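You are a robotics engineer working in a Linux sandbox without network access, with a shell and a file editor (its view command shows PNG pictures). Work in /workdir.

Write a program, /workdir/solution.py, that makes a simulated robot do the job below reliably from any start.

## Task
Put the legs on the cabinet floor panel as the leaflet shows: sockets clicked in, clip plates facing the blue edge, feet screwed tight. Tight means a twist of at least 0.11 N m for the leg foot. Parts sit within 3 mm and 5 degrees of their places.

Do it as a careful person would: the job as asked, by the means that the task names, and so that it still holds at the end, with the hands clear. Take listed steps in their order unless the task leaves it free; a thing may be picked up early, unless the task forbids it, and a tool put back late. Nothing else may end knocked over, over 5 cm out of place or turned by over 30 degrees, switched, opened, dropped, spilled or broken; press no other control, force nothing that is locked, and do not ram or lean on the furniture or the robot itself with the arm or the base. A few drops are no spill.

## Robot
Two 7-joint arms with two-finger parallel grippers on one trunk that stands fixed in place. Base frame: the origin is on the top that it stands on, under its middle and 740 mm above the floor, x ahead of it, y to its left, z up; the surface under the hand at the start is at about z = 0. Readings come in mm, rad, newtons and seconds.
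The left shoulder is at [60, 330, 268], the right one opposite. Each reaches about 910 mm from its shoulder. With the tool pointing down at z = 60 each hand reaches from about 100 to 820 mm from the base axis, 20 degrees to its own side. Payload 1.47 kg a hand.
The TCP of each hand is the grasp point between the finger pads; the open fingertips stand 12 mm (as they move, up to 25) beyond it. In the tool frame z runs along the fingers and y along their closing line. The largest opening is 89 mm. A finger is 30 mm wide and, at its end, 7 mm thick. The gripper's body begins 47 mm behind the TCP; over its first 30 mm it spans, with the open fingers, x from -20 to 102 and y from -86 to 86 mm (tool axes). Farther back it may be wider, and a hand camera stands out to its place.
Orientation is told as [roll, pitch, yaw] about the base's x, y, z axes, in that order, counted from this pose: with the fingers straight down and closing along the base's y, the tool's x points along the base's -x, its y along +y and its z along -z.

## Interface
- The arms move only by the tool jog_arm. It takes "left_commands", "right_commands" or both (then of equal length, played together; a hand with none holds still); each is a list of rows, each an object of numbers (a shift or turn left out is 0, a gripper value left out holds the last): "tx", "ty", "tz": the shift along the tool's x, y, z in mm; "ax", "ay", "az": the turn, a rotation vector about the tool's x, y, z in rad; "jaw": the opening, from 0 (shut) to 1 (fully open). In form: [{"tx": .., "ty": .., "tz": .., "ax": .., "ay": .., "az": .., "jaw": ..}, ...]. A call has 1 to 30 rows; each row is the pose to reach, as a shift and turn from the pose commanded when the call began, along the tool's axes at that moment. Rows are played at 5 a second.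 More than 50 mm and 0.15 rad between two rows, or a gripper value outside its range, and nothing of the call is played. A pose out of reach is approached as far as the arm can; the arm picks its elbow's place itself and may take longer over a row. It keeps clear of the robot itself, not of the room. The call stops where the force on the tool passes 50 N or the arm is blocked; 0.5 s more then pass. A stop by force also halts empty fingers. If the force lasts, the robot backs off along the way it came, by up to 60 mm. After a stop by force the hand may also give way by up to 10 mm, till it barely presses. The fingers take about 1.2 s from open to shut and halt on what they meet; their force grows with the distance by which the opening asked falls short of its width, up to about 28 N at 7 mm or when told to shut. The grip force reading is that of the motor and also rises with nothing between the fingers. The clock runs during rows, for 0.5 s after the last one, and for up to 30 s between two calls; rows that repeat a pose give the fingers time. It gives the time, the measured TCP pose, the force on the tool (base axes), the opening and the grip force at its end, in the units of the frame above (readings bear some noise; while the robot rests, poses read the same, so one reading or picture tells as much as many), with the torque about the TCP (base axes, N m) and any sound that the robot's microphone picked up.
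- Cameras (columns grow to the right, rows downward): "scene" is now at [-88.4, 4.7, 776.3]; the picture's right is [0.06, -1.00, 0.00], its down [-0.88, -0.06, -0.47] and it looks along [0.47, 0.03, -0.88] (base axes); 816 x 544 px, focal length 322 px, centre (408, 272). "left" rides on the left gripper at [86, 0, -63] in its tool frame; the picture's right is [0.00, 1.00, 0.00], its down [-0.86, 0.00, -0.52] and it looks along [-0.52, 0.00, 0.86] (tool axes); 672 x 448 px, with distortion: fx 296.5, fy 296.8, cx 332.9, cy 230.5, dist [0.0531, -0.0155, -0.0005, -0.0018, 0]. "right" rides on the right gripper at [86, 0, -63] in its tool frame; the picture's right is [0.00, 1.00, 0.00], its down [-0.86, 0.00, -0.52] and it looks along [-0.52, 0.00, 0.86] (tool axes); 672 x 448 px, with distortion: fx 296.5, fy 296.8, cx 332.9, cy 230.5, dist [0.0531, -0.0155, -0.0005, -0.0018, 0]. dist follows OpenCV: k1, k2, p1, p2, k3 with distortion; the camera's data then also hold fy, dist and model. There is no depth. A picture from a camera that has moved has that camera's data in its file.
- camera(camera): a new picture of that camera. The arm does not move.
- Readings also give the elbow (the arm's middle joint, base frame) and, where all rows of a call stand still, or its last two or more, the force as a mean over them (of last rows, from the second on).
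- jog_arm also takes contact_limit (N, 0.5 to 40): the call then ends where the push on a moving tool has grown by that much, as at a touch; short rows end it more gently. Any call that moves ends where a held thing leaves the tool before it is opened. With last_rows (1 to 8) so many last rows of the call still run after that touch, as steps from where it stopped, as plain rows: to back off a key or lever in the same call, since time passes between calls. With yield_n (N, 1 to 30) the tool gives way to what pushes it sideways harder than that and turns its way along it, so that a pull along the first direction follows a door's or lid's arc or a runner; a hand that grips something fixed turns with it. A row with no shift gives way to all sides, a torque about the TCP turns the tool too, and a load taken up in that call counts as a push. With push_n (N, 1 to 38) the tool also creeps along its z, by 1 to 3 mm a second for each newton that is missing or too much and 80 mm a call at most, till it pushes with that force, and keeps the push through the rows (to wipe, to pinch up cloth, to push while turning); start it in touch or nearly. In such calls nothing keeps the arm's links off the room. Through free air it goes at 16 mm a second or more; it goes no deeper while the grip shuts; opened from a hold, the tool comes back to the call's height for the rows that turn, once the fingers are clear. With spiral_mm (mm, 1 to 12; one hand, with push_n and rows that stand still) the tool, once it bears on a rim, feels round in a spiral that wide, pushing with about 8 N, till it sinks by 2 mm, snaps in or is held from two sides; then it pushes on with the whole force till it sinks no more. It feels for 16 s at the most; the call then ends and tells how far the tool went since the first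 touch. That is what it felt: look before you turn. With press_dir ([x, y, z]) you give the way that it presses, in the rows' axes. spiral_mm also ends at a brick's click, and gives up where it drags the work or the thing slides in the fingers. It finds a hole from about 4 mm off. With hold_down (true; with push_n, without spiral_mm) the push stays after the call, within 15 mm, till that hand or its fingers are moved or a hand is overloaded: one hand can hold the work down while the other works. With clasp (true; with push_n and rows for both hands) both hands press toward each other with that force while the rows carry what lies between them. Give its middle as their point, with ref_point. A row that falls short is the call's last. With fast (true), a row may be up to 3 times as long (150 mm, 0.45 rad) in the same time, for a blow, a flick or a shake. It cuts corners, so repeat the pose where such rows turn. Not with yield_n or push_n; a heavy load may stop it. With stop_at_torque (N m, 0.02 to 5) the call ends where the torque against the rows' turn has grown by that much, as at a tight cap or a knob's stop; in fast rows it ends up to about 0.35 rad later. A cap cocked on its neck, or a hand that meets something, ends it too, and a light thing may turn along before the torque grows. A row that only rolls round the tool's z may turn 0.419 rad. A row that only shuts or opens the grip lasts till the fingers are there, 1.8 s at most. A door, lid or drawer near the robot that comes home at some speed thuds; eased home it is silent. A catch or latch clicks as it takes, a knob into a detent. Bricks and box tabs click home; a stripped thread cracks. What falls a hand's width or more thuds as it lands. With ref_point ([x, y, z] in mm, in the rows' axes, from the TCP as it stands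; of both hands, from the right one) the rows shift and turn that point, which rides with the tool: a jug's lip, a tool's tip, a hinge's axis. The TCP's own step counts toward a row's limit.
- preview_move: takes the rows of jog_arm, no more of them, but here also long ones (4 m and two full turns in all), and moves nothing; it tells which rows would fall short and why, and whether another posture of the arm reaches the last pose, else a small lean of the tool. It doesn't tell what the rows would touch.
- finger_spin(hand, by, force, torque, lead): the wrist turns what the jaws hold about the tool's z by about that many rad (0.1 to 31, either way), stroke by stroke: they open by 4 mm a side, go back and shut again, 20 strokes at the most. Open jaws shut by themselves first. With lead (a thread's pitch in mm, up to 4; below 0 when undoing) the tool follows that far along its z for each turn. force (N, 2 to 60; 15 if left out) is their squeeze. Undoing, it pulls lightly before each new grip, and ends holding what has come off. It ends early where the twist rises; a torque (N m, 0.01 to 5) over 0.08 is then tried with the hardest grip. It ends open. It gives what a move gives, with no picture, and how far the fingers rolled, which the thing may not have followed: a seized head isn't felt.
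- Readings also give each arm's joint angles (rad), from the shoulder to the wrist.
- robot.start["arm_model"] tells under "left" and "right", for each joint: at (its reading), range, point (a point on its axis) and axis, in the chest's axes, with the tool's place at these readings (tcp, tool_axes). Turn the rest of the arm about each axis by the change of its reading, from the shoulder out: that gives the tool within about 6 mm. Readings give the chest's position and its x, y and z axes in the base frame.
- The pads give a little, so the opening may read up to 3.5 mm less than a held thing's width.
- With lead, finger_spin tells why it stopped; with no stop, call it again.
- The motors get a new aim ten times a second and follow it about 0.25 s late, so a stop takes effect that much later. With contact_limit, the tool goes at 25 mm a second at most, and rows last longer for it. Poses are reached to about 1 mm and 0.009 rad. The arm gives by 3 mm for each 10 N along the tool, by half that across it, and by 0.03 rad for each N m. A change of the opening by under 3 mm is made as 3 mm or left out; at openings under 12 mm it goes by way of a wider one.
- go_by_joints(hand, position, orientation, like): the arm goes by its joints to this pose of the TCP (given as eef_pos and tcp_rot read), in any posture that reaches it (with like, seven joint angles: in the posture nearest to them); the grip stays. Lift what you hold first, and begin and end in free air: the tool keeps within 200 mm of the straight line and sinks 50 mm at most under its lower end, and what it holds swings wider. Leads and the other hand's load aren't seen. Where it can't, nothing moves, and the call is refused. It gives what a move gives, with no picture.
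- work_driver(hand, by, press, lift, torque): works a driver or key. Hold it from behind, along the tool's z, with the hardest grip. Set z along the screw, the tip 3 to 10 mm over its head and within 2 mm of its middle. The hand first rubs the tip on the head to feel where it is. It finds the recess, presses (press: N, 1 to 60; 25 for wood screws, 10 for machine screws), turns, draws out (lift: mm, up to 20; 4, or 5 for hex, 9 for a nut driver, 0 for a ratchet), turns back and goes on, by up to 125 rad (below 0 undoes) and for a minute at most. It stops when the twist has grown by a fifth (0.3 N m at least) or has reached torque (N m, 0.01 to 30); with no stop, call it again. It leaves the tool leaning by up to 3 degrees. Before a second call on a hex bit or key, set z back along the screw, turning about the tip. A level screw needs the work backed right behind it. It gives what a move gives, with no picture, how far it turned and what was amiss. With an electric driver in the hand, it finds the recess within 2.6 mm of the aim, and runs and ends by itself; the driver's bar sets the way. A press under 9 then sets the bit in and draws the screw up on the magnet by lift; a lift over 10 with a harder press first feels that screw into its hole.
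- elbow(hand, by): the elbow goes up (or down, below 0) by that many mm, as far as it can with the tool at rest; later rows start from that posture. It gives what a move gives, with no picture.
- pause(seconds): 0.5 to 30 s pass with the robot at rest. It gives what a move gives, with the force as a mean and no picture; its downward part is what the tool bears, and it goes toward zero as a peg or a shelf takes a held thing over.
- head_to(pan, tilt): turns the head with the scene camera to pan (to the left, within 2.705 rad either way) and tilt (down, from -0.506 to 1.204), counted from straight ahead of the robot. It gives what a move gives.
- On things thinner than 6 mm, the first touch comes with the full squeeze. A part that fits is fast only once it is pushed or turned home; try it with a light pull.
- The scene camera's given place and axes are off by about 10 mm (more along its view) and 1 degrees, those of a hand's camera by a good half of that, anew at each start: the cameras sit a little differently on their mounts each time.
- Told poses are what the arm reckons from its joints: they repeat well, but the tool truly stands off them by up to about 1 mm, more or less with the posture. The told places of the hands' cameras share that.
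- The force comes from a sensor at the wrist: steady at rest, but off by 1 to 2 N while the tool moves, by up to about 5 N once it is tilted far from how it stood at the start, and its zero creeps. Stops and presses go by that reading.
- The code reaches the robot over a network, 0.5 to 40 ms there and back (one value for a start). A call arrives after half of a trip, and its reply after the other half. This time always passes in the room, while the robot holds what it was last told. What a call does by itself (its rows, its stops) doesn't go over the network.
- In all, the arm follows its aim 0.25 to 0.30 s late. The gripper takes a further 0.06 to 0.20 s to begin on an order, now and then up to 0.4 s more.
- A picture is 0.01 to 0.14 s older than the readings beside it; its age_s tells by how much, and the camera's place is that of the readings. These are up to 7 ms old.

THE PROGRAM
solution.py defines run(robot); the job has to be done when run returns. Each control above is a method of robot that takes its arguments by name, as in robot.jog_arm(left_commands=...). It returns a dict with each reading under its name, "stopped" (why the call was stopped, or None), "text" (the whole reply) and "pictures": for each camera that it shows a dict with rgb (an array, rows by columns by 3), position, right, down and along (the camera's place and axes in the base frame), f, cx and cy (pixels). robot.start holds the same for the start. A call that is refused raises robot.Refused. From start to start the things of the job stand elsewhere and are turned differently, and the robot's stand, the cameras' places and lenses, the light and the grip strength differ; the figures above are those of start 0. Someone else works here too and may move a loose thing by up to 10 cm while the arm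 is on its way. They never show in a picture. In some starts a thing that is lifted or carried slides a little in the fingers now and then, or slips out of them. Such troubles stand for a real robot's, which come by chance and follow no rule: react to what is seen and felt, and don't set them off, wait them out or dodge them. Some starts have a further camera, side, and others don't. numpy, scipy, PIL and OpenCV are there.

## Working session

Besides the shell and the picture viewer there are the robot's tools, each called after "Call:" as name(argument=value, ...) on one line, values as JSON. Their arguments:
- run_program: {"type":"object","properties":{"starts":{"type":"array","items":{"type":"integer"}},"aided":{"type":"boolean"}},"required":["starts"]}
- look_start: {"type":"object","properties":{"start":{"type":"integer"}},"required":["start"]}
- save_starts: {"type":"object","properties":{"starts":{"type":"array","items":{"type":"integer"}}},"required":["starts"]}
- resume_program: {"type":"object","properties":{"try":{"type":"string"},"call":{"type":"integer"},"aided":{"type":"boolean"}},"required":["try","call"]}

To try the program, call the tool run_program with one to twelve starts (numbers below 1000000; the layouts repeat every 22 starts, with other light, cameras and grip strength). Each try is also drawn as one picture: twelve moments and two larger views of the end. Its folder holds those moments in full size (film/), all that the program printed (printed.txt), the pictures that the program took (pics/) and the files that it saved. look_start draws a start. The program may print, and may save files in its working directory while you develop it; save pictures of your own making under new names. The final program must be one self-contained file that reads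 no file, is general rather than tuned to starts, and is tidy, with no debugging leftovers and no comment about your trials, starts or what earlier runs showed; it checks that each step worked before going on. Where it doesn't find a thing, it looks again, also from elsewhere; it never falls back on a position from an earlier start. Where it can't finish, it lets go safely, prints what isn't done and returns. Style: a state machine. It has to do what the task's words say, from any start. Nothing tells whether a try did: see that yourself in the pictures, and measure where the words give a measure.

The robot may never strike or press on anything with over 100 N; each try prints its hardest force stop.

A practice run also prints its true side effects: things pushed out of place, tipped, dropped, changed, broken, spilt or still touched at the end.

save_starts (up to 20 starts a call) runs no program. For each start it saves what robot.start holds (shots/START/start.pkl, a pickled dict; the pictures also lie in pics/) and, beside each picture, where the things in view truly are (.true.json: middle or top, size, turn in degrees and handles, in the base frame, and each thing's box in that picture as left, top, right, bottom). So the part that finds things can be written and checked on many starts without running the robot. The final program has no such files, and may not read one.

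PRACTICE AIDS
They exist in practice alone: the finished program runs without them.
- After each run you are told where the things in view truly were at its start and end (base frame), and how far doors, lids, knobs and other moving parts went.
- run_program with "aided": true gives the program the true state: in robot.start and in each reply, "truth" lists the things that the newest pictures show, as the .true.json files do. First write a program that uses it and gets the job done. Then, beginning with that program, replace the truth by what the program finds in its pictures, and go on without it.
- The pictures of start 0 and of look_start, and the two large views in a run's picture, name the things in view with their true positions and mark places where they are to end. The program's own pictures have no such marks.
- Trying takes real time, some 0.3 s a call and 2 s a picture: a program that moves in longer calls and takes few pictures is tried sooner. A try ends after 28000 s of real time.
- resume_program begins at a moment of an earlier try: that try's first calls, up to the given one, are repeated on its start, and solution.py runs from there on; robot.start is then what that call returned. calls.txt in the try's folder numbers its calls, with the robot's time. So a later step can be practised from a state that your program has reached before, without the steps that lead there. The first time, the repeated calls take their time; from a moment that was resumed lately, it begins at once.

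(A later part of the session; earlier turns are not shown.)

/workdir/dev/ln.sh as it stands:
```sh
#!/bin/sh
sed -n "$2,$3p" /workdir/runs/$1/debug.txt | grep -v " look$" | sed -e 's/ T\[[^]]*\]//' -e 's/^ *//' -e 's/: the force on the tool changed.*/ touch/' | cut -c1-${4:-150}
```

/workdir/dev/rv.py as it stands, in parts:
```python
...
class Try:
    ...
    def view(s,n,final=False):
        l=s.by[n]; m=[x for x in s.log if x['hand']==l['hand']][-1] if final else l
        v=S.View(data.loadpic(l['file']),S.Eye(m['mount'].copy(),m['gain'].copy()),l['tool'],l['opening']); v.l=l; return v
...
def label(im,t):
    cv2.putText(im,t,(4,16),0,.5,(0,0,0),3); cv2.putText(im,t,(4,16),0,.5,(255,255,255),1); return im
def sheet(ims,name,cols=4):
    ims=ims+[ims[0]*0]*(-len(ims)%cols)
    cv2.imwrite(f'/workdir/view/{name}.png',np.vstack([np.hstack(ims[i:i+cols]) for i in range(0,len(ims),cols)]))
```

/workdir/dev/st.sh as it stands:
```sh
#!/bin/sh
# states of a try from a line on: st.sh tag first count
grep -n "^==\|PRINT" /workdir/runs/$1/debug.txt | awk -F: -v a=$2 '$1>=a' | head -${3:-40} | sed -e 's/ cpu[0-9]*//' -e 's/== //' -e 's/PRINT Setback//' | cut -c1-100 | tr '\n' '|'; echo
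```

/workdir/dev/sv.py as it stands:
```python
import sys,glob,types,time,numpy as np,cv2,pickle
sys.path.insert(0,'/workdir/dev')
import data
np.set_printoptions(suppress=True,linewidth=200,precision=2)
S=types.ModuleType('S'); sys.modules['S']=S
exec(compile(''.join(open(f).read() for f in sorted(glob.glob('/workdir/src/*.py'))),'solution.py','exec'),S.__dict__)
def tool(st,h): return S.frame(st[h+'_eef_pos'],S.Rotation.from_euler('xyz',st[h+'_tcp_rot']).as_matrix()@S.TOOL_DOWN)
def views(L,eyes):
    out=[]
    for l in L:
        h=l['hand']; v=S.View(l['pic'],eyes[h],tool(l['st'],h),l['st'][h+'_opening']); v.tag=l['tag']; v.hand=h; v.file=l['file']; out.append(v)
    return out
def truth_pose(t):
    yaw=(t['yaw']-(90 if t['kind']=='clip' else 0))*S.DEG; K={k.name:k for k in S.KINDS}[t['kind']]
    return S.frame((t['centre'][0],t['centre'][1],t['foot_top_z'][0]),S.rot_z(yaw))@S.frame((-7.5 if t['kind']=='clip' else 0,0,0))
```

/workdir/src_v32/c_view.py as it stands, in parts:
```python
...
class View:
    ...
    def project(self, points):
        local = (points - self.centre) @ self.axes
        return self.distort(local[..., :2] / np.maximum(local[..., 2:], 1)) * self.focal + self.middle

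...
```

Call:
run_program(starts=[144,145,154,157,162,163,164,165,171,173,174,175])

```text
start 144: the program ran to its end; ended at 2313 s after 1357 calls; force stops 0; side effects: none; picture: runs/038_start144/film.png
truly, at the start (base frame, mm): cabinet leg middle [352.0, 261.0, 52.0], turned -71.0 degrees; toe kick clip middle [358.0, 380.0, 10.0], turned 137.0 degrees; cabinet leg middle [386.0, -309.0, 52.0], turned 82.0 degrees; toe kick clip middle [265.0, -389.0, 10.0], turned -69.0 degrees; cabinet leg middle [603.0, 336.0, 52.0], turned -25.0 degrees; cabinet leg middle [86.0, -197.0, 52.0], turned -142.0 degrees; leg foot middle [139.0, 181.0, 19.0], turned -44.0 degrees; leg socket middle [286.0, -484.0, 18.0], turned -10.0 degrees; leg foot middle [182.0, -211.0, 19.0], turned 166.0 degrees; leg socket middle [519.0, 452.0, 18.0], turned 101.0 degrees; leg foot middle [182.0, 364.0, 19.0], turned 69.0 degrees; leg socket middle [289.0, -278.0, 18.0], turned -170.0 degrees; leg foot middle [421.0, -420.0, 19.0], turned 27.0 degrees; leaflet middle [578.0, 41.0, 133.0], turned -89.0 degrees
truly, at the end (base frame, mm): cabinet leg middle [395.0, 160.0, 78.0], turned -176.0 degrees; toe kick clip middle [219.0, 160.0, 53.0], turned 89.0 degrees; cabinet leg middle [225.0, -120.0, 78.0], turned 97.0 degrees; toe kick clip middle [219.0, -119.0, 53.0], turned -91.0 degrees; cabinet leg middle [225.0, 160.0, 78.0], turned -166.0 degrees; cabinet leg middle [395.0, -120.0, 78.0], turned -12.0 degrees; leg socket middle [395.0, 160.0, 26.0], turned 96.0 degrees; leg foot middle [225.0, 160.0, 125.0], turned -167.0 degrees; leg socket middle [395.0, -120.0, 26.0], turned 170.0 degrees; leg foot middle [395.0, -120.0, 125.0], turned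 75.0 degrees; leg socket middle [225.0, 160.0, 26.0], turned 15.0 degrees; leg foot middle [395.0, 160.0, 125.0], turned -14.0 degrees; leg socket middle [225.0, -120.0, 26.0], turned -171.0 degrees; leg foot middle [225.0, -120.0, 125.0], turned 85.0 degrees
Setback: the socket slipped out of the fingers
Setback: the socket slipped out of the fingers
Setback: the leg slipped out of the fingers
Setback: the leg slipped out of the fingers
Setback: the clip slipped out of the fingers
Setback: the foot slipped out of the fingers
Setback: the foot slipped out of the fingers
All parts are fitted.

start 145: the program ran to its end; ended at 1158 s after 730 calls; force stops 0; side effects: none; picture: runs/038_start145/film.png
truly, at the start (base frame, mm): cabinet leg middle [154.0, 169.0, 52.0], turned 47.0 degrees; toe kick clip middle [72.0, 194.0, 10.0], turned 161.0 degrees; cabinet leg middle [739.0, -106.0, 52.0], turned 106.0 degrees; toe kick clip middle [541.0, -460.0, 10.0], turned -64.0 degrees; cabinet leg middle [209.0, 125.0, 52.0], turned -176.0 degrees; cabinet leg middle [696.0, -298.0, 52.0], turned -148.0 degrees; leg socket middle [129.0, 24.0, 18.0], turned -1.0 degrees; leg foot middle [-40.0, -94.0, 19.0], turned 46.0 degrees; leg socket middle [483.0, -321.0, 18.0], turned 149.0 degrees; leg foot middle [450.0, -415.0, 19.0], turned -131.0 degrees; leg socket middle [47.0, 81.0, 18.0], turned -47.0 degrees; leg foot middle [95.0, -194.0, 19.0], turned 150.0 degrees; leg socket middle [635.0, -238.0, 18.0], turned 56.0 degrees; leg foot middle [574.0, -565.0, 19.0], turned -65.0 degrees; leaflet middle [524.0, 56.0, 133.0], turned -42.0 degrees
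truly, at the end (base frame, mm): cabinet leg middle [308.0, 39.0, 78.0], turned 10.0 degrees; toe kick clip middle [306.0, -157.0, 29.0], turned 43.0 degrees; cabinet leg middle [506.0, -159.0, 78.0], turned -71.0 degrees; toe kick clip middle [352.0, -115.0, 43.0], turned 33.0 degrees; cabinet leg middle [188.0, -82.0, 78.0], turned -97.0 degrees; cabinet leg middle [385.0, -279.0, 78.0], turned -78.0 degrees; leg socket middle [506.0, -159.0, 26.0], turned -161.0 degrees; leg foot middle [-40.0, -94.0, 19.0], turned 46.0 degrees; leg socket middle [385.0, -279.0, 26.0], turned -78.0 degrees; leg foot middle [450.0, -415.0, 19.0], turned -131.0 degrees; leg socket middle [187.0, -81.0, 26.0], turned -97.0 degrees; leg foot middle [95.0, -194.0, 19.0], turned 150.0 degrees; leg socket middle [308.0, 39.0, 26.0], turned 10.0 degrees; leg foot middle [574.0, -565.0, 19.0], turned -65.0 degrees
Setback: the socket slipped out of the fingers
Setback: the leg slipped out of the fingers
Setback: the leg slipped out of the fingers
Setback: the clip slipped out of the fingers
Setback: the left arm did not arrive: stopped in row 5 (left hand): the force on the tool changed by as much as was asked; the commanded pose now lies on the row's line, as far along as the tool got
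Setback: the left arm did not arrive: stopped in row 5 (left hand): the force on the tool changed by as much as was asked; the commanded pose now lies on the row's line, as far along as the tool got
Setback: the left arm did not arrive: stopped in row 5 (left hand): the force on the tool changed by as much as was asked; the commanded pose now lies on the row's line, as far along as the tool got
Setback: the left arm did not arrive: stopped in row 5 (left hand): the force on the tool changed by as much as was asked; the commanded pose now lies on the row's line, as far along as the tool got
Setback: the left arm did not arrive: stopped in row 5 (left hand): the force on the tool changed by as much as was asked; the commanded pose now lies on the row's line, as far along as the tool got
Setback: the left arm did not arrive: stopped in row 5 (left hand): the force on the tool changed by as much as was asked; the commanded pose now lies on the row's line, as far along as the tool got
Setback: the left arm did not arrive: it fell short
Not done: clip 1, clip 2, foot 1, foot 2, foot 3, foot 4

start 154: the program ran to its end; ended at 1047 s after 652 calls; force stops 0; side effects: none; picture: runs/038_start154/film.png
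truly, at the start (base frame, mm): cabinet leg middle [295.0, 476.0, 52.0], turned -79.0 degrees; toe kick clip middle [551.0, 410.0, 10.0], turned 154.0 degrees; cabinet leg middle [443.0, -160.0, 52.0], turned -157.0 degrees; toe kick clip middle [394.0, -287.0, 10.0], turned 160.0 degrees; cabinet leg middle [418.0, 347.0, 52.0], turned 95.0 degrees; cabinet leg middle [64.0, -204.0, 52.0], turned 142.0 degrees; leg socket middle [432.0, 455.0, 18.0], turned 167.0 degrees; leg foot middle [162.0, 393.0, 19.0], turned 163.0 degrees; leg socket middle [198.0, -167.0, 18.0], turned -1.0 degrees; leg foot middle [236.0, -417.0, 19.0], turned -14.0 degrees; leg socket middle [185.0, 304.0, 18.0], turned 169.0 degrees; leg foot middle [451.0, 577.0, 19.0], turned -92.0 degrees; leg socket middle [549.0, -232.0, 18.0], turned 60.0 degrees; leg foot middle [502.0, -388.0, 19.0], turned -55.0 degrees; leaflet middle [601.0, 108.0, 133.0], turned -90.0 degrees
truly, at the end (base frame, mm): cabinet leg middle [275.0, 210.0, 78.0], turned -178.0 degrees; toe kick clip middle [551.0, 410.0, 10.0], turned 154.0 degrees; cabinet leg middle [116.0, -268.0, 19.0], turned -121.0 degrees; toe kick clip middle [394.0, -287.0, 10.0], turned 160.0 degrees; cabinet leg middle [445.0, 210.0, 78.0], turned -42.0 degrees; cabinet leg middle [275.0, -70.0, 78.0], turned 62.0 degrees; leg socket middle [275.0, 210.0, 26.0], turned -88.0 degrees; leg foot middle [162.0, 393.0, 19.0], turned 163.0 degrees; leg socket middle [445.0, -70.0, 26.0], turned 90.0 degrees; leg foot middle [236.0, -417.0, 19.0], turned -14.0 degrees; leg socket middle [445.0, 210.0, 26.0], turned 48.0 degrees; leg foot middle [451.0, 577.0, 19.0], turned -92.0 degrees; leg socket middle [275.0, -70.0, 26.0], turned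 151.0 degrees; leg foot middle [502.0, -388.0, 19.0], turned -55.0 degrees
Setback: the socket slipped out of the fingers
Setback: the leg slipped out of the fingers
Not done: leg 4, clip 1, clip 2, foot 1, foot 2, foot 3, foot 4

start 157: the program ran to its end; ended at 1146 s after 754 calls; force stops 0; side effects: none; picture: runs/038_start157/film.png
truly, at the start (base frame, mm): cabinet leg middle [447.0, 366.0, 52.0], turned -28.0 degrees; toe kick clip middle [370.0, 448.0, 10.0], turned 100.0 degrees; cabinet leg middle [318.0, -149.0, 53.0], turned 166.0 degrees; toe kick clip middle [378.0, -358.0, 10.0], turned -177.0 degrees; cabinet leg middle [517.0, 434.0, 52.0], turned 148.0 degrees; cabinet leg middle [352.0, -212.0, 52.0], turned 122.0 degrees; leg socket middle [331.0, 348.0, 18.0], turned 80.0 degrees; leg foot middle [195.0, 148.0, 19.0], turned -117.0 degrees; leg socket middle [258.0, -321.0, 18.0], turned 55.0 degrees; leg foot middle [186.0, -115.0, 19.0], turned 81.0 degrees; leg socket middle [492.0, 570.0, 18.0], turned 15.0 degrees; leg foot middle [194.0, 339.0, 19.0], turned 80.0 degrees; leg socket middle [527.0, -189.0, 18.0], turned -175.0 degrees; leg foot middle [169.0, -391.0, 19.0], turned 169.0 degrees; leaflet middle [610.0, 97.0, 133.0], turned -87.0 degrees
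truly, at the end (base frame, mm): cabinet leg middle [445.0, 210.0, 78.0], turned 80.0 degrees; toe kick clip middle [370.0, 448.0, 10.0], turned 100.0 degrees; cabinet leg middle [275.0, -70.0, 78.0], turned -174.0 degrees; toe kick clip middle [378.0, -358.0, 10.0], turned -177.0 degrees; cabinet leg middle [694.0, 341.0, 19.0], turned 127.0 degrees; cabinet leg middle [275.0, 210.0, 78.0], turned 145.0 degrees; leg socket middle [445.0, 210.0, 26.0], turned -9.0 degrees; leg foot middle [195.0, 148.0, 19.0], turned -117.0 degrees; leg socket middle [275.0, 210.0, 26.0], turned 55.0 degrees; leg foot middle [186.0, -115.0, 19.0], turned 81.0 degrees; leg socket middle [445.0, -70.0, 26.0], turned 73.0 degrees; leg foot middle [194.0, 339.0, 19.0], turned 80.0 degrees; leg socket middle [275.0, -70.0, 26.0], turned -84.0 degrees; leg foot middle [169.0, -391.0, 19.0], turned 169.0 degrees
Setback: the socket slipped out of the fingers
Setback: the leg slipped out of the fingers
Setback: the leg slipped out of the fingers
Setback: the leg slipped out of the fingers
Not done: leg 4, clip 1, clip 2, foot 1, foot 2, foot 3, foot 4

start 162: the program ran to its end; ended at 1958 s after 1141 calls; force stops 0; side effects: none; picture: runs/038_start162/film.png
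truly, at the start (base frame, mm): cabinet leg middle [578.0, 497.0, 52.0], turned 105.0 degrees; toe kick clip middle [258.0, 510.0, 10.0], turned -5.0 degrees; cabinet leg middle [531.0, -253.0, 52.0], turned 169.0 degrees; toe kick clip middle [214.0, -371.0, 10.0], turned -179.0 degrees; cabinet leg middle [419.0, 309.0, 52.0], turned 97.0 degrees; cabinet leg middle [618.0, -209.0, 52.0], turned -121.0 degrees; leg socket middle [425.0, 498.0, 18.0], turned 24.0 degrees; leg foot middle [190.0, 113.0, 19.0], turned -111.0 degrees; leg foot middle [212.0, -284.0, 19.0], turned 100.0 degrees; leg socket middle [322.0, 352.0, 18.0], turned -91.0 degrees; leg foot middle [221.0, 315.0, 19.0], turned -105.0 degrees; leg socket middle [301.0, -270.0, 18.0], turned -64.0 degrees; leg foot middle [502.0, -385.0, 19.0], turned -111.0 degrees; leaflet middle [612.0, 50.0, 133.0], turned -88.0 degrees
truly, at the end (base frame, mm): cabinet leg middle [275.0, 210.0, 78.0], turned -3.0 degrees; toe kick clip middle [268.0, 209.0, 53.0], turned -90.0 degrees; cabinet leg middle [275.0, -70.0, 78.0], turned -172.0 degrees; toe kick clip middle [269.0, -70.0, 53.0], turned -90.0 degrees; cabinet leg middle [445.0, 210.0, 78.0], turned 22.0 degrees; cabinet leg middle [445.0, -70.0, 78.0], turned -4.0 degrees; leg socket middle [445.0, 210.0, 26.0], turned -66.0 degrees; leg foot middle [275.0, -70.0, 125.0], turned -68.0 degrees; leg socket middle [445.0, -70.0, 26.0], turned 178.0 degrees; leg foot middle [445.0, 210.0, 125.0], turned 119.0 degrees; leg socket middle [275.0, 210.0, 26.0], turned 179.0 degrees; leg foot middle [275.0, 210.0, 125.0], turned 119.0 degrees; leg socket middle [275.0, -70.0, 26.0], turned 100.0 degrees; leg foot middle [445.0, -70.0, 125.0], turned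 6.0 degrees
truly, parts that move: jack handle turns from 0 (shut) to 40 (open) degrees: -0 at the start, -0 to -0 on the way, -0 at the end
Setback: the socket slipped out of the fingers
Setback: the leg slipped out of the fingers
Setback: go_by_joints was refused: it found no way there; nothing moved
Setback: the clip slipped out of the fingers
Setback: the foot slipped out of the fingers
All parts are fitted.

start 163: the program ran to its end; ended at 2442 s after 1366 calls; force stops 0; side effects: none; picture: runs/038_start163/film.png
truly, at the start (base frame, mm): cabinet leg middle [198.0, 393.0, 52.0], turned -123.0 degrees; toe kick clip middle [33.0, 100.0, 10.0], turned 111.0 degrees; cabinet leg middle [351.0, -199.0, 53.0], turned 75.0 degrees; toe kick clip middle [243.0, -236.0, 10.0], turned 66.0 degrees; cabinet leg middle [251.0, 252.0, 52.0], turned 171.0 degrees; cabinet leg middle [365.0, -457.0, 52.0], turned -69.0 degrees; leg socket middle [406.0, 269.0, 18.0], turned -64.0 degrees; leg foot middle [242.0, 484.0, 19.0], turned -122.0 degrees; leg foot middle [11.0, -175.0, 19.0], turned -79.0 degrees; leg socket middle [505.0, 492.0, 18.0], turned 138.0 degrees; leg foot middle [67.0, 197.0, 19.0], turned -131.0 degrees; leg socket middle [453.0, -301.0, 18.0], turned -110.0 degrees; leg foot middle [372.0, -346.0, 19.0], turned 91.0 degrees; leaflet middle [570.0, 19.0, 133.0], turned -87.0 degrees
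truly, at the end (base frame, mm): cabinet leg middle [225.0, 160.0, 78.0], turned 154.0 degrees; toe kick clip middle [219.0, -120.0, 53.0], turned -90.0 degrees; cabinet leg middle [395.0, -120.0, 78.0], turned -156.0 degrees; toe kick clip middle [218.0, 160.0, 53.0], turned -90.0 degrees; cabinet leg middle [395.0, 160.0, 78.0], turned -82.0 degrees; cabinet leg middle [225.0, -120.0, 78.0], turned -22.0 degrees; leg socket middle [395.0, -120.0, 26.0], turned -64.0 degrees; leg foot middle [225.0, 160.0, 125.0], turned -121.0 degrees; leg socket middle [395.0, 160.0, 26.0], turned 9.0 degrees; leg foot middle [395.0, -120.0, 125.0], turned 128.0 degrees; leg socket middle [225.0, 160.0, 26.0], turned 66.0 degrees; leg foot middle [395.0, 160.0, 125.0], turned -103.0 degrees; leg socket middle [225.0, -120.0, 26.0], turned -20.0 degrees; leg foot middle [225.0, -120.0, 125.0], turned 149.0 degrees
Setback: the socket slipped out of the fingers
Setback: the leg slipped out of the fingers
Setback: the left arm did not arrive: stopped in row 8 (left hand): the force on the tool changed by as much as was asked; the commanded pose now lies on the row's line, as far along as the tool got
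Setback: the leg slipped out of the fingers
Setback: the right arm did not arrive: stopped in row 14 (right hand): the force on the tool changed by as much as was asked; the commanded pose now lies on the row's line, as far along as the tool got
Setback: go_by_joints was refused: it found no way there; nothing moved
Setback: the right arm did not arrive: stopped in row 14 (right hand): the force on the tool changed by as much as was asked; the commanded pose now lies on the row's line, as far along as the tool got
Setback: the right arm did not arrive: stopped in row 14 (right hand): the force on the tool changed by as much as was asked; the commanded pose now lies on the row's line, as far along as the tool got
Setback: the right arm did not arrive: stopped in row 14 (right hand): the force on the tool changed by as much as was asked; the commanded pose now lies on the row's line, as far along as the tool got
Setback: the right arm did not arrive: stopped in row 14 (right hand): the force on the tool changed by as much as was asked; the commanded pose now lies on the row's line, as far along as the tool got
Setback: the right arm did not arrive: stopped in row 14 (right hand): the force on the tool changed by as much as was asked; the commanded pose now lies on the row's line, as far along as the tool got
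Setback: the right arm did not arrive: stopped in row 14 (right hand): the force on the tool changed by as much as was asked; the commanded pose now lies on the row's line, as far along as the tool got
Setback: the right arm did not arrive: stopped in row 14 (right hand): the force on the tool changed by as much as was asked; the commanded pose now lies on the row's line, as far along as the tool got
Setback: the leg slipped out of the fingers
Setback: the leg slipped out of the fingers
Setback: the right arm did not arrive: it fell short
Setback: the clip slipped out of the fingers
Setback: the foot slipped out of the fingers
All parts are fitted.

start 164: the program ran to its end; ended at 1442 s after 986 calls; force stops 0; side effects: none; picture: runs/038_start164/film.png
truly, at the start (base frame, mm): cabinet leg middle [479.0, 289.0, 52.0], turned 28.0 degrees; toe kick clip middle [447.0, 419.0, 10.0], turned -119.0 degrees; cabinet leg middle [553.0, -209.0, 52.0], turned -60.0 degrees; toe kick clip middle [200.0, -284.0, 10.0], turned 20.0 degrees; cabinet leg middle [556.0, 350.0, 52.0], turned 142.0 degrees; cabinet leg middle [284.0, -168.0, 52.0], turned -94.0 degrees; leg socket middle [429.0, 551.0, 18.0], turned 109.0 degrees; leg foot middle [636.0, 502.0, 19.0], turned -99.0 degrees; leg socket middle [551.0, -296.0, 18.0], turned -34.0 degrees; leg foot middle [311.0, -293.0, 19.0], turned 96.0 degrees; leg foot middle [285.0, 359.0, 19.0], turned -45.0 degrees; leg socket middle [456.0, -430.0, 18.0], turned -97.0 degrees; leg foot middle [305.0, -410.0, 19.0], turned 20.0 degrees; leaflet middle [629.0, 70.0, 133.0], turned -90.0 degrees
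truly, at the end (base frame, mm): cabinet leg middle [445.0, 210.0, 78.0], turned -72.0 degrees; toe kick clip middle [363.0, 75.0, 43.0], turned -120.0 degrees; cabinet leg middle [446.0, -70.0, 78.0], turned 38.0 degrees; toe kick clip middle [269.0, -70.0, 53.0], turned -92.0 degrees; cabinet leg middle [275.0, 210.0, 78.0], turned 50.0 degrees; cabinet leg middle [275.0, -70.0, 78.0], turned -96.0 degrees; leg socket middle [445.0, 210.0, 26.0], turned -71.0 degrees; leg foot middle [636.0, 502.0, 19.0], turned -99.0 degrees; leg socket middle [275.0, 210.0, 26.0], turned -40.0 degrees; leg foot middle [311.0, -293.0, 19.0], turned 96.0 degrees; leg socket middle [445.0, -70.0, 26.0], turned -52.0 degrees; leg foot middle [284.0, 360.0, 19.0], turned -47.0 degrees; leg socket middle [275.0, -70.0, 26.0], turned -6.0 degrees; leg foot middle [305.0, -410.0, 19.0], turned 20.0 degrees
Setback: the socket slipped out of the fingers
Setback: the leg slipped out of the fingers
Setback: the right arm did not arrive: it fell short
Setback: the clip slipped out of the fingers
Not done: clip 1, foot 1, foot 2, foot 3, foot 4

start 165: the program ran to its end; ended at 803 s after 594 calls; force stops 0; side effects: legs leg0 on the floor; picture: runs/038_start165/film.png
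truly, at the start (base frame, mm): cabinet leg middle [383.0, 615.0, 52.0], turned 101.0 degrees; toe kick clip middle [165.0, 398.0, 10.0], turned 128.0 degrees; cabinet leg middle [324.0, -237.0, 52.0], turned -45.0 degrees; toe kick clip middle [55.0, -132.0, 10.0], turned 94.0 degrees; cabinet leg middle [182.0, 552.0, 52.0], turned 80.0 degrees; cabinet leg middle [53.0, -204.0, 52.0], turned -85.0 degrees; leg socket middle [292.0, 568.0, 18.0], turned -23.0 degrees; leg foot middle [53.0, 228.0, 19.0], turned -119.0 degrees; leg socket middle [231.0, -320.0, 18.0], turned -106.0 degrees; leg foot middle [144.0, -68.0, 19.0], turned -55.0 degrees; leg socket middle [540.0, 462.0, 18.0], turned -110.0 degrees; leg foot middle [72.0, 432.0, 19.0], turned 33.0 degrees; leg socket middle [240.0, -168.0, 18.0], turned -82.0 degrees; leg foot middle [411.0, -185.0, 19.0], turned -70.0 degrees; leaflet middle [525.0, 131.0, 133.0], turned -93.0 degrees
truly, at the end (base frame, mm): toe kick clip middle [165.0, 398.0, 10.0], turned 128.0 degrees; cabinet leg middle [345.0, 311.0, 78.0], turned -47.0 degrees; toe kick clip middle [55.0, -132.0, 10.0], turned 94.0 degrees; cabinet leg middle [175.0, 310.0, 78.0], turned -14.0 degrees; cabinet leg middle [175.0, 30.0, 78.0], turned -83.0 degrees; leg socket middle [345.0, 310.0, 26.0], turned 133.0 degrees; leg foot middle [53.0, 228.0, 19.0], turned -119.0 degrees; leg socket middle [175.0, 310.0, 26.0], turned -104.0 degrees; leg foot middle [144.0, -68.0, 19.0], turned -55.0 degrees; leg socket middle [345.0, 30.0, 26.0], turned -109.0 degrees; leg foot middle [72.0, 432.0, 19.0], turned 33.0 degrees; leg socket middle [175.0, 30.0, 26.0], turned -83.0 degrees; leg foot middle [411.0, -185.0, 19.0], turned -70.0 degrees
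Setback: the socket slipped out of the fingers
Setback: the leg slipped out of the fingers
Not done: leg 4, clip 1, clip 2, foot 1, foot 2, foot 3, foot 4

start 171: the program ran to its end; ended at 2091 s after 1286 calls; force stops 0; side effects: none; picture: runs/038_start171/film.png
truly, at the start (base frame, mm): cabinet leg middle [439.0, 289.0, 52.0], turned 67.0 degrees; toe kick clip middle [272.0, 523.0, 10.0], turned -156.0 degrees; cabinet leg middle [384.0, -302.0, 52.0], turned 61.0 degrees; toe kick clip middle [197.0, -207.0, 10.0], turned 45.0 degrees; cabinet leg middle [346.0, 395.0, 52.0], turned 60.0 degrees; cabinet leg middle [331.0, -237.0, 52.0], turned -81.0 degrees; leg socket middle [169.0, 207.0, 18.0], turned 41.0 degrees; leg foot middle [239.0, 394.0, 19.0], turned 111.0 degrees; leg socket middle [413.0, -392.0, 18.0], turned -50.0 degrees; leg foot middle [551.0, -315.0, 19.0], turned -169.0 degrees; leg socket middle [434.0, 391.0, 18.0], turned 169.0 degrees; leg foot middle [577.0, 563.0, 19.0], turned 150.0 degrees; leg socket middle [542.0, -220.0, 18.0], turned -62.0 degrees; leg foot middle [183.0, -382.0, 19.0], turned -38.0 degrees; leaflet middle [600.0, 54.0, 133.0], turned -90.0 degrees
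truly, at the end (base frame, mm): cabinet leg middle [275.0, -70.0, 78.0], turned 116.0 degrees; toe kick clip middle [268.0, 210.0, 53.0], turned -90.0 degrees; cabinet leg middle [445.0, -70.0, 78.0], turned 133.0 degrees; toe kick clip middle [269.0, -70.0, 53.0], turned 91.0 degrees; cabinet leg middle [445.0, 210.0, 78.0], turned -22.0 degrees; cabinet leg middle [275.0, 210.0, 78.0], turned -13.0 degrees; leg socket middle [445.0, 210.0, 26.0], turned 70.0 degrees; leg foot middle [275.0, -70.0, 125.0], turned 79.0 degrees; leg socket middle [445.0, -70.0, 26.0], turned 45.0 degrees; leg foot middle [445.0, 210.0, 125.0], turned -86.0 degrees; leg socket middle [275.0, 210.0, 26.0], turned 79.0 degrees; leg foot middle [275.0, 210.0, 125.0], turned 73.0 degrees; leg socket middle [275.0, -70.0, 26.0], turned 28.0 degrees; leg foot middle [445.0, -70.0, 125.0], turned 140.0 degrees
Setback: the socket slipped out of the fingers
Setback: the socket slipped out of the fingers
Setback: the leg slipped out of the fingers
Setback: the clip slipped out of the fingers
Setback: the clip slipped out of the fingers
Setback: the foot slipped out of the fingers
All parts are fitted.

start 173: the program ran to its end; ended at 2017 s after 1270 calls; force stops 0; side effects: legs foot1 on the floor; picture: runs/038_start173/film.png
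truly, at the start (base frame, mm): cabinet leg middle [347.0, 328.0, 52.0], turned -114.0 degrees; toe kick clip middle [64.0, 223.0, 10.0], turned -76.0 degrees; cabinet leg middle [263.0, -151.0, 52.0], turned 163.0 degrees; toe kick clip middle [181.0, -301.0, 10.0], turned 0.0 degrees; cabinet leg middle [571.0, 420.0, 52.0], turned 147.0 degrees; cabinet leg middle [453.0, -342.0, 52.0], turned -79.0 degrees; leg socket middle [154.0, 51.0, 18.0], turned 11.0 degrees; leg foot middle [239.0, 535.0, 19.0], turned 81.0 degrees; leg socket middle [279.0, -297.0, 18.0], turned -34.0 degrees; leg foot middle [663.0, -222.0, 19.0], turned 160.0 degrees; leg socket middle [403.0, 455.0, 18.0], turned -5.0 degrees; leg foot middle [267.0, 447.0, 19.0], turned 6.0 degrees; leg socket middle [84.0, -201.0, 18.0], turned -64.0 degrees; leg foot middle [407.0, -205.0, 19.0], turned 44.0 degrees; leaflet middle [627.0, 62.0, 133.0], turned -91.0 degrees
truly, at the end (base frame, mm): cabinet leg middle [275.0, -70.0, 78.0], turned 144.0 degrees; toe kick clip middle [268.0, 210.0, 53.0], turned -90.0 degrees; cabinet leg middle [275.0, 210.0, 78.0], turned 79.0 degrees; toe kick clip middle [268.0, -71.0, 53.0], turned 90.0 degrees; cabinet leg middle [445.0, 210.0, 78.0], turned 10.0 degrees; cabinet leg middle [445.0, -70.0, 78.0], turned 11.0 degrees; leg socket middle [445.0, -70.0, 26.0], turned 11.0 degrees; leg foot middle [445.0, 210.0, 125.0], turned -86.0 degrees; leg socket middle [275.0, -70.0, 26.0], turned 56.0 degrees; leg socket middle [275.0, 210.0, 26.0], turned -99.0 degrees; leg foot middle [275.0, 210.0, 125.0], turned -68.0 degrees; leg socket middle [445.0, 210.0, 26.0], turned -168.0 degrees; leg foot middle [275.0, -70.0, 125.0], turned 72.0 degrees
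Setback: the socket slipped out of the fingers
Setback: the leg slipped out of the fingers
Setback: the clip slipped out of the fingers
Setback: the clip slipped out of the fingers
Setback: the foot slipped out of the fingers
Not done: foot 4

start 174: the program ran to its end; ended at 1184 s after 819 calls; force stops 0; side effects: none; picture: runs/038_start174/film.png
truly, at the start (base frame, mm): cabinet leg middle [440.0, 358.0, 52.0], turned -129.0 degrees; toe kick clip middle [90.0, 125.0, 10.0], turned -141.0 degrees; cabinet leg middle [485.0, -347.0, 52.0], turned -89.0 degrees; toe kick clip middle [595.0, -290.0, 10.0], turned 165.0 degrees; cabinet leg middle [473.0, 252.0, 52.0], turned 48.0 degrees; cabinet leg middle [649.0, -428.0, 52.0], turned -139.0 degrees; leg socket middle [204.0, 354.0, 18.0], turned -44.0 degrees; leg foot middle [337.0, 429.0, 19.0], turned 136.0 degrees; leg socket middle [372.0, -457.0, 18.0], turned 35.0 degrees; leg foot middle [464.0, -264.0, 19.0], turned -145.0 degrees; leg socket middle [383.0, 274.0, 18.0], turned 173.0 degrees; leg foot middle [271.0, 221.0, 19.0], turned 58.0 degrees; leg socket middle [208.0, -426.0, 18.0], turned -47.0 degrees; leg foot middle [304.0, -268.0, 19.0], turned -34.0 degrees; leaflet middle [630.0, -25.0, 133.0], turned -89.0 degrees
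truly, at the end (base frame, mm): cabinet leg middle [445.0, 110.0, 78.0], turned 165.0 degrees; toe kick clip middle [269.0, -170.0, 53.0], turned -91.0 degrees; cabinet leg middle [275.0, -170.0, 78.0], turned -55.0 degrees; toe kick clip middle [287.0, 21.0, 46.0], turned -109.0 degrees; cabinet leg middle [275.0, 110.0, 78.0], turned 28.0 degrees; cabinet leg middle [445.0, -170.0, 78.0], turned -9.0 degrees; leg socket middle [445.0, 110.0, 26.0], turned 165.0 degrees; leg foot middle [337.0, 429.0, 19.0], turned 136.0 degrees; leg socket middle [275.0, -170.0, 26.0], turned 125.0 degrees; leg foot middle [464.0, -264.0, 19.0], turned -145.0 degrees; leg socket middle [445.0, -170.0, 26.0], turned -99.0 degrees; leg foot middle [271.0, 221.0, 19.0], turned 58.0 degrees; leg socket middle [275.0, 110.0, 26.0], turned 28.0 degrees; leg foot middle [304.0, -268.0, 19.0], turned -34.0 degrees
Setback: the socket slipped out of the fingers
Setback: the leg slipped out of the fingers
Setback: the clip slipped out of the fingers
Not done: clip 1, foot 1, foot 2, foot 3, foot 4

start 175: the program ran to its end; ended at 1690 s after 1006 calls; force stops 0; side effects: none; picture: runs/038_start175/film.png
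truly, at the start (base frame, mm): cabinet leg middle [291.0, 292.0, 52.0], turned 167.0 degrees; toe kick clip middle [463.0, 406.0, 10.0], turned 114.0 degrees; cabinet leg middle [626.0, -204.0, 52.0], turned -59.0 degrees; toe kick clip middle [165.0, -264.0, 10.0], turned -112.0 degrees; cabinet leg middle [466.0, 533.0, 52.0], turned 104.0 degrees; cabinet leg middle [325.0, -284.0, 52.0], turned 26.0 degrees; leg socket middle [282.0, 378.0, 18.0], turned -133.0 degrees; leg foot middle [67.0, 232.0, 19.0], turned -1.0 degrees; leg socket middle [455.0, -338.0, 18.0], turned 43.0 degrees; leg foot middle [418.0, -198.0, 19.0], turned -136.0 degrees; leg socket middle [363.0, 533.0, 18.0], turned 66.0 degrees; leg foot middle [213.0, 482.0, 19.0], turned 89.0 degrees; leg socket middle [338.0, -415.0, 18.0], turned 125.0 degrees; leg foot middle [612.0, -284.0, 19.0], turned 153.0 degrees; leaflet middle [617.0, 66.0, 133.0], turned -86.0 degrees
truly, at the end (base frame, mm): cabinet leg middle [275.0, -70.0, 78.0], turned 135.0 degrees; toe kick clip middle [269.0, 210.0, 53.0], turned -91.0 degrees; cabinet leg middle [275.0, 210.0, 78.0], turned 145.0 degrees; toe kick clip middle [268.0, -71.0, 53.0], turned -88.0 degrees; cabinet leg middle [445.0, 210.0, 78.0], turned 64.0 degrees; cabinet leg middle [445.0, -70.0, 78.0], turned 123.0 degrees; leg socket middle [275.0, -70.0, 26.0], turned -133.0 degrees; leg foot middle [445.0, 210.0, 125.0], turned 43.0 degrees; leg socket middle [275.0, 210.0, 26.0], turned -124.0 degrees; leg foot middle [275.0, -70.0, 125.0], turned -107.0 degrees; leg socket middle [445.0, 210.0, 26.0], turned -114.0 degrees; leg foot middle [275.0, 210.0, 125.0], turned -18.0 degrees; leg socket middle [445.0, -70.0, 26.0], turned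 -145.0 degrees; leg foot middle [445.0, -70.0, 125.0], turned -87.0 degrees
Setback: the socket slipped out of the fingers
Setback: the leg slipped out of the fingers
Setback: the clip slipped out of the fingers
Setback: the foot slipped out of the fingers
All parts are fitted.
```

```bash
cd /workdir; cat dev/t57.py; for s in 145 164 174; do echo "--- $s"; n=$(grep -n "injected drop clip" runs/038_start$s/debug.txt | cut -d: -f1); dev/st.sh 038_start$s $((n)) 48 | sed -e 's/: stopped in row[^|]*|/|/g' -e 's/ room [0-9]* op [0-9]*//g' -e 's/|[0-9]*:choose//g'; done; grep -h "injected" runs/038_start165/debug.txt runs/038_start173/debug.txt runs/038_start154/debug.txt runs/038_start157/debug.txt
```

```text
from rv import *
from t14 import Fake
from collections import Counter
def job_at(T,n):
    room=T.room(n); J=S.Job(Fake()); J.room=room
    for p in room.parts: p.done=p.hole is not None
    for a in J.arms: a.room=room
    return J
def reasons(J,part):
    G=S.grips_around(part); print('grips',len(G))
    for arm in J.arms:
        c=Counter()
        for g in G:
            g=S.replace(g,opening=g.width+7); pose=part.pose@g.pose
            if arm.hand_gaps([pose],g.opening,[part])[0]<=1.5: c['hand']+=1
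            elif S.posture(arm.hand,pose) is None: c['ik']+=1
            elif arm.gaps([pose]+S.line(pose,S.backed(pose,S.HOVER),20),g.opening,[part]).min()<=1.5: c['approach']+=1
            elif not S.grip_is_free(arm,part,g): c['lift']+=1
            elif not S.grip_is_reached(arm,part,g): c['route']+=1
            else: c['ok']+=1
        print(arm.hand,dict(c),'best hand gap',max(arm.hand_gaps([part.pose@g.pose for g in G],g.width+7,[part]).max() for g in G[:1]).round(1))
if __name__=='__main__':
    for tag in sys.argv[1:]:
        T=Try(tag); J=job_at(T,T.log[-1]['n'])
        for p in J.room.loose():
            if not S.stands(p.pose): print(tag,p.kind.name,p.middle().round()); reasons(J,p)
--- 145
754:PRINT injected drop clip [325.7, -107.0, 215.5]|758:: the clip slipped out of the fingers|759:recover|763:search|788:inspect|791:inspect|794:inspect|809:pick right clip [232.7, -106.7, 42.9] hole None lean 10|824:put_down|836:inspect|848:pick right clip [342.2, -111.8, 43.6] hole None lean 30|858:pick left clip [69.3, 187.1, 0.0] hole None lean 30|872:put_down|877:: the left arm did not arrive|878:recover|881:put_down|887:: the left arm did not arrive|888:recover|891:put_down|897:: the left arm did not arrive|898:recover|901:put_down|907:: the left arm did not arrive|908:recover|911:put_down|917:: the left arm did not arrive|918:recover|921:put_down|927:: the left arm did not arrive|928:recover|931:put_down|936:: the left arm did not arrive: it fell short|937:recover|940:put_down|941:finish|956:PRINT Not done: clip 1, clip 2, foot 1, foot 2, foot 3, foot 4|
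--- 164
638:PRINT injected drop clip [362.9, 262.6, 200.9]|642:: the clip slipped out of the fingers|643:recover|647:search|672:inspect|687:pick left clip [309.0, 294.8, 30.1] hole None lean 0|701:put_down|713:inspect|725:pick left clip [350.9, 74.3, 42.9] hole None lean 30|734:pick right clip [197.2, -278.6, 0.0] hole None lean 20|744:pick right clip [224.5, -202.2, 0.0] hole 1 lean 0|757:aim|762:insert|767:let_go|770:check|776:shove|777:search|802:inspect|814:pick left clip [351.0, 74.2, 43.1] hole None lean 30|821:shove|822:search|847:inspect|859:pick left clip [351.2, 74.4, 43.2] hole None lean 30|866:shove|867:search|892:inspect|904:pick left clip [351.2, 74.3, 43.2] hole None lean 30|911:shove|912:search|937:inspect|
--- 174
677:PRINT injected drop clip [340.8, 20.7, 176.1]|681:: the clip slipped out of the fingers|682:recover|686:search|711:inspect|724:shove|725:search|751:inspect|764:shove|765:search|791:inspect|803:shove|804:search|829:inspect|842:shove|843:search|868:inspect|881:shove|882:search|908:shove|909:search|932:inspect|945:shove|946:search|972:inspect|984:shove|985:search|1010:shove|1011:search|1034:inspect|
PRINT injected drop socket [349.1, 438.4, 180.5]
PRINT injected drop leg [356.4, 328.1, 220.5]
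PRINT injected drop socket [438.3, 199.0, 193.3]
PRINT injected drop leg [274.5, 209.5, 219.8]
PRINT injected drop clip [332.5, 20.1, 189.5]
PRINT injected drop foot [428.8, -264.3, 356.3]
PRINT injected drop socket [351.3, 270.5, 193.8]
PRINT injected drop leg [274.9, -69.9, 219.2]
PRINT injected drop socket [452.0, 370.9, 206.8]
PRINT injected drop leg [502.8, 337.2, 241.6]
```

```bash
cd /workdir; sed -n 848,857p runs/038_start145/debug.txt | cut -c1-170; sed -n 725,733p runs/038_start164/debug.txt | cut -c1-170;  sed -n 722,724p runs/038_start174/debug.txt | cut -c1-200; cd dev; python3 t57.py 038_start174 038_start154 038_start157; cd ..; n=$(grep -n "row 14" runs/038_start163/debug.txt | head -1| cut -d: -f1);  dev/ln.sh 038_start163 $((n-24)) $((n+32)) 160
```

```text
== pick cpu195 right clip [342.2, -111.8, 43.6] hole None lean 30 room 17 op 70
   635 t1017 r jog1  [357.3 -155.3 179.2] [0.0 -14.9 108.0] F[0.1 0.0 0.2] T[0.00 0.02 0.01] op70.1  
   636 t1020 r jog3 cont8 [384.3 -173.3 140.0] [-1.3 -30.2 120.8] F[0.0 0.0 0.3] T[0.01 -0.02 0.04] op70.1  
   637 look
   638 t1021 r jog1  [383.0 -173.1 140.8] [-1.9 -29.8 121.6] F[0.3 0.1 0.1] T[0.01 0.03 0.05] op70.1  
== choose cpu195
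  loose [('c', 69.0, 187.0, 0.8), ('f', -41.0, -95.0, 1.0), ('f', 95.0, -194.0, 1.0), ('f', 449.0, -415.0, 0.9), ('f', 574.0, -567.0, 0.9)]
   639 t1023 r jog1  [382.9 -173.1 140.6] [-1.8 -29.8 121.6] F[0.0 0.1 0.1] T[0.01 0.00 0.05] op88.7  
   640 t1024 r jog1  [383.2 -173.5 165.5] [-1.9 -29.7 121.6] F[0.2 0.2 0.3] T[-0.02 0.01 0.06] op88.7  
   641 t1026 r go_  [293.9 -465.3 350.1] [-0.2 0.4 150.0] F[-0.2 0.1 0.4] T[0.00 -0.04 -0.02] op88.7  
== pick cpu74 left clip [350.9, 74.3, 42.9] hole None lean 30 room 17 op 70
   527 t802 l jog1  [376.1 102.8 179.5] [0.0 -14.9 -115.7] F[0.1 0.1 0.2] T[-0.01 0.02 0.00] op69.5  
   528 t805 l go_  [418.2 42.8 139.9] [-1.1 -30.0 151.2] F[-0.4 0.1 0.4] T[0.00 -0.03 0.01] op69.5  
   529 look
   530 t806 l jog1  [417.0 42.3 139.9] [-1.1 -29.9 151.3] F[-0.3 0.2 0.5] T[-0.01 -0.02 0.01] op69.5  
== choose cpu74
  loose [('f', 285.0, 360.0, 1.0), ('f', 636.0, 503.0, 1.0), ('f', 310.0, -293.0, 0.8), ('c', 197.0, -279.0, 0.7), ('f', 305.0, -410.0, 0.9)]
   531 t807 l jog1  [417.0 42.4 139.9] [-1.1 -30.0 151.3] F[-0.3 0.1 0.4] T[0.01 -0.01 0.00] op88.9  
   532 t810 l go_  [293.3 465.5 350.0] [0.0 0.1 -149.9] F[0.1 0.2 0.1] T[0.01 0.01 0.00] op88.9  
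== choose cpu74
  loose [('f', 338.0, 430.0, 0.9), ('f', 272.0, 222.0, 0.9), ('f', 304.0, -267.0, 0.9), ('f', 464.0, -264.0, 0.9)]
== shove cpu74
038_start154 leg [ 116. -268.   19.]
grips 188
left {'hand': 175, 'ik': 3, 'approach': 10} best hand gap 10.5
right {'hand': 175, 'approach': 5, 'ik': 8} best hand gap 10.5
461 t750 l go_  [386.0 65.5 171.9] [-0.1 -15.0 -130.7] F[-0.3 -0.7 -0.2] op88.8  
== choose cpu79
loose [('f', 242.0, 485.0, 0.9), ('f', 67.0, 196.0, 1.0), ('c', 236.0, -234.0, 0.7), ('f', 11.0, -175.0, 1.0), ('c', 26.0, 98.0, 1.0), ('f', 372.0, -346.0, 1.0)
463 t755 l jog1  [385.9 65.4 171.8] [0.0 -15.0 -130.9] F[-0.3 -0.6 -0.3] op88.8  
464 t758 l go_  [293.5 465.3 350.7] [0.1 -0.1 -149.9] F[-0.3 -0.2 -0.3] op88.8  
== pick cpu80 right leg [407.8, 12.8, 38.8] hole None lean -40 room 17 op 52
465 t759 r jog1  [294.5 -464.9 349.8] [0.0 0.0 150.1] F[0.0 0.3 0.3] op52.0  
466 t762 r go_  [298.2 73.9 158.5] [1.1 40.0 152.2] F[1.4 0.7 0.3] op52.0  
467 t764 r jog1 cont8 [296.9 72.7 133.4] [1.2 40.0 152.7] F[0.8 0.6 0.4] op52.0  
469 t767 r jog2 cont8 [323.4 59.5 99.6] [0.6 39.8 151.8] F[0.9 0.9 0.1] op52.0  
471 t768 r jog1  [322.9 59.6 99.5] [0.9 40.5 152.0] F[1.1 0.5 0.3] op52.0  
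472 t771 r jog14 cont6 [353.8 42.1 56.6] [0.9 40.5 152.0] F[-0.1 0.5 -0.1] op52.0  
473 t772 r jog1  [354.0 42.6 56.7] [0.8 40.5 152.2] F[-0.0 0.6 -0.3] op37.2  
474 t774 r jog5  [311.2 65.9 139.4] [0.9 40.5 152.2] F[-0.2 0.2 -0.5] op37.2  
load leg s0.82 in tool [34.77, -0.15, 53.45] ax[-43.6, -0.0] yaw-159.2 moved [0.2, -0.1, 0.6] [0.0, -0.0, -3.9]
== put_down cpu80
476 t778 r go_  [376.2 56.3 178.7] [-0.2 -49.8 -150.8] F[-0.4 -1.8 -2.1] op37.2  
477 t780 r jog1 cont8 [375.6 56.4 153.8] [0.2 -49.3 -151.7] F[-0.5 -1.7 -2.4] op37.2  
load leg s0.77 in tool [36.13, 0.28, 53.74] ax[-43.7, -0.0] yaw97.8 moved [-0.7, 0.3, -1.2] [0.0, 0.1, 91.9]
479 t786 r jog16 cont8 [339.6 -34.0 142.2] [0.0 -49.2 116.7] F[-0.4 -3.5 0.3] op37.2 stopped in row 14 (right hand) touch
PRINT Setback: the right arm did not arrive: stopped in row 14 (right hand) touch
== recover cpu81
joints right [0.435, 0.0, -0.009, 2.461, 1.049, 1.061, 0.803]
480 t788 r jog6  [338.3 -34.1 232.8] [0.3 -49.8 117.0] F[-1.5 -1.0 -0.4] op37.2  
== put_down cpu81
481 t788 r go_  [338.3 -34.1 232.8] [0.3 -49.8 117.0] F[-1.5 -1.0 -0.4] op37.2  
PRINT Setback: go_by_joints was refused: it found no way there; nothing moved
== recover cpu82
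joints right [0.41, -0.18, -0.017, 2.393, 0.937, 1.229, 1.016]
482 t790 r jog1  [338.9 -34.2 239.6] [0.3 -49.9 117.0] F[-1.3 -1.3 -0.2] op37.2  
== put_down cpu82
483 t793 r go_  [376.0 54.5 179.8] [0.1 -49.7 -152.8] F[-1.0 -1.3 -2.0] op37.2  
484 t794 r jog1 cont8 [377.4 54.2 155.1] [0.1 -49.6 -153.5] F[-0.4 -1.5 -2.1] op37.2  
load leg s0.76 in tool [36.13, 0.22, 53.72] ax[-43.7, -0.0] yaw18.9 moved [-0.1, -0.0, 0.0] [0.0, -0.0, 89.5]
486 t800 r jog16 cont8 [339.8 -34.2 142.3] [0.1 -49.4 117.0] F[0.3 -3.1 0.2] op37.2 stopped in row 14 (right hand) touch
PRINT Setback: the right arm did not arrive: stopped in row 14 (right hand) touch
== recover cpu82
joints right [0.45, 0.007, -0.028, 2.454, 1.045, 1.068, 0.801]
487 t802 r jog6  [338.1 -34.3 232.8] [0.4 -49.9 117.3] F[-1.5 -1.2 0.0] op37.2  
== put_down cpu82
488 t805 r go_  [376.4 55.0 179.4] [-0.1 -49.9 -152.4] F[-0.7 -1.7 -1.9] op37.2  
489 t807 r jog1 cont8 [375.7 54.6 154.8] [0.2 -49.6 -152.7] F[-0.4 -1.9 -2.0] op37.2  
load leg s0.78 in tool [36.12, -0.15, 53.74] ax[-43.7, -0.0] yaw-81.9 moved [-0.1, 0.4, -0.0] [0.0, 0.0, 90.1]
491 t813 r jog16 cont8 [339.5 -33.8 142.7] [-0.3 -49.2 117.2] F[-0.1 -3.8 0.9] op37.2 stopped in row 14 (right hand) touch
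PRINT Setback: the right arm did not arrive: stopped in row 14 (right hand) touch
== recover cpu83
joints right [0.464, 0.002, -0.04, 2.459, 1.047, 1.061, 0.799]
492 t815 r jog6  [338.7 -33.6 233.0] [-0.1 -49.8 117.5] F[-1.6 -0.9 -0.1] op37.2  
== put_down cpu83
493 t818 r go_  [377.0 54.4 179.9] [-0.3 -49.8 -152.3] F[-0.8 -1.6 -1.9] op37.2  
```

```bash
cd /workdir; sed -n 711,722p runs/038_start174/debug.txt | grep look; cd dev; cat > t91.py <<'E'
from rv import *
ims=[]
import re
def looks_of(tag,a,b): return [int(l.split()[0]) for l in open(f'/workdir/runs/{tag}/debug.txt').readlines()[a-1:b] if l.endswith(' look\n')]
for tag,ns,c in (('038_start145',(637,),(352,-115,43)),('038_start164',(529,),(363,75,43)),('038_start174',looks_of('038_start174',711,722),(287,21,46)),('037_start145',(494,),(180,165,24))):
    T=Try(tag)
    for n in ns:
        v=T.view(n); p=v.project(np.array(c,float)).astype(int); w=90; x0,y0=np.clip(p-w,0,np.array([672,448])-2*w)
        crop=lambda a: cv2.resize(a[y0:y0+2*w,x0:x0+2*w],(300,300),interpolation=cv2.INTER_CUBIC)
        tint=cv2.GaussianBlur(v.warm,(0,0),.6)/np.maximum(v.bright,.34)
        g=lambda a: np.dstack([np.clip(a*255,0,255).astype(np.uint8)]*3)
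        ims+= [label(crop(v.rgb[...,::-1].copy()),f'{tag} {n}'),crop(g(v.wood)),crop(cv2.applyColorMap(g(tint/.6),cv2.COLORMAP_TURBO))]
sheet(ims,'a',6)
E
python3 t91.py
```

```text
   524 look
   527 look
   531 look
```

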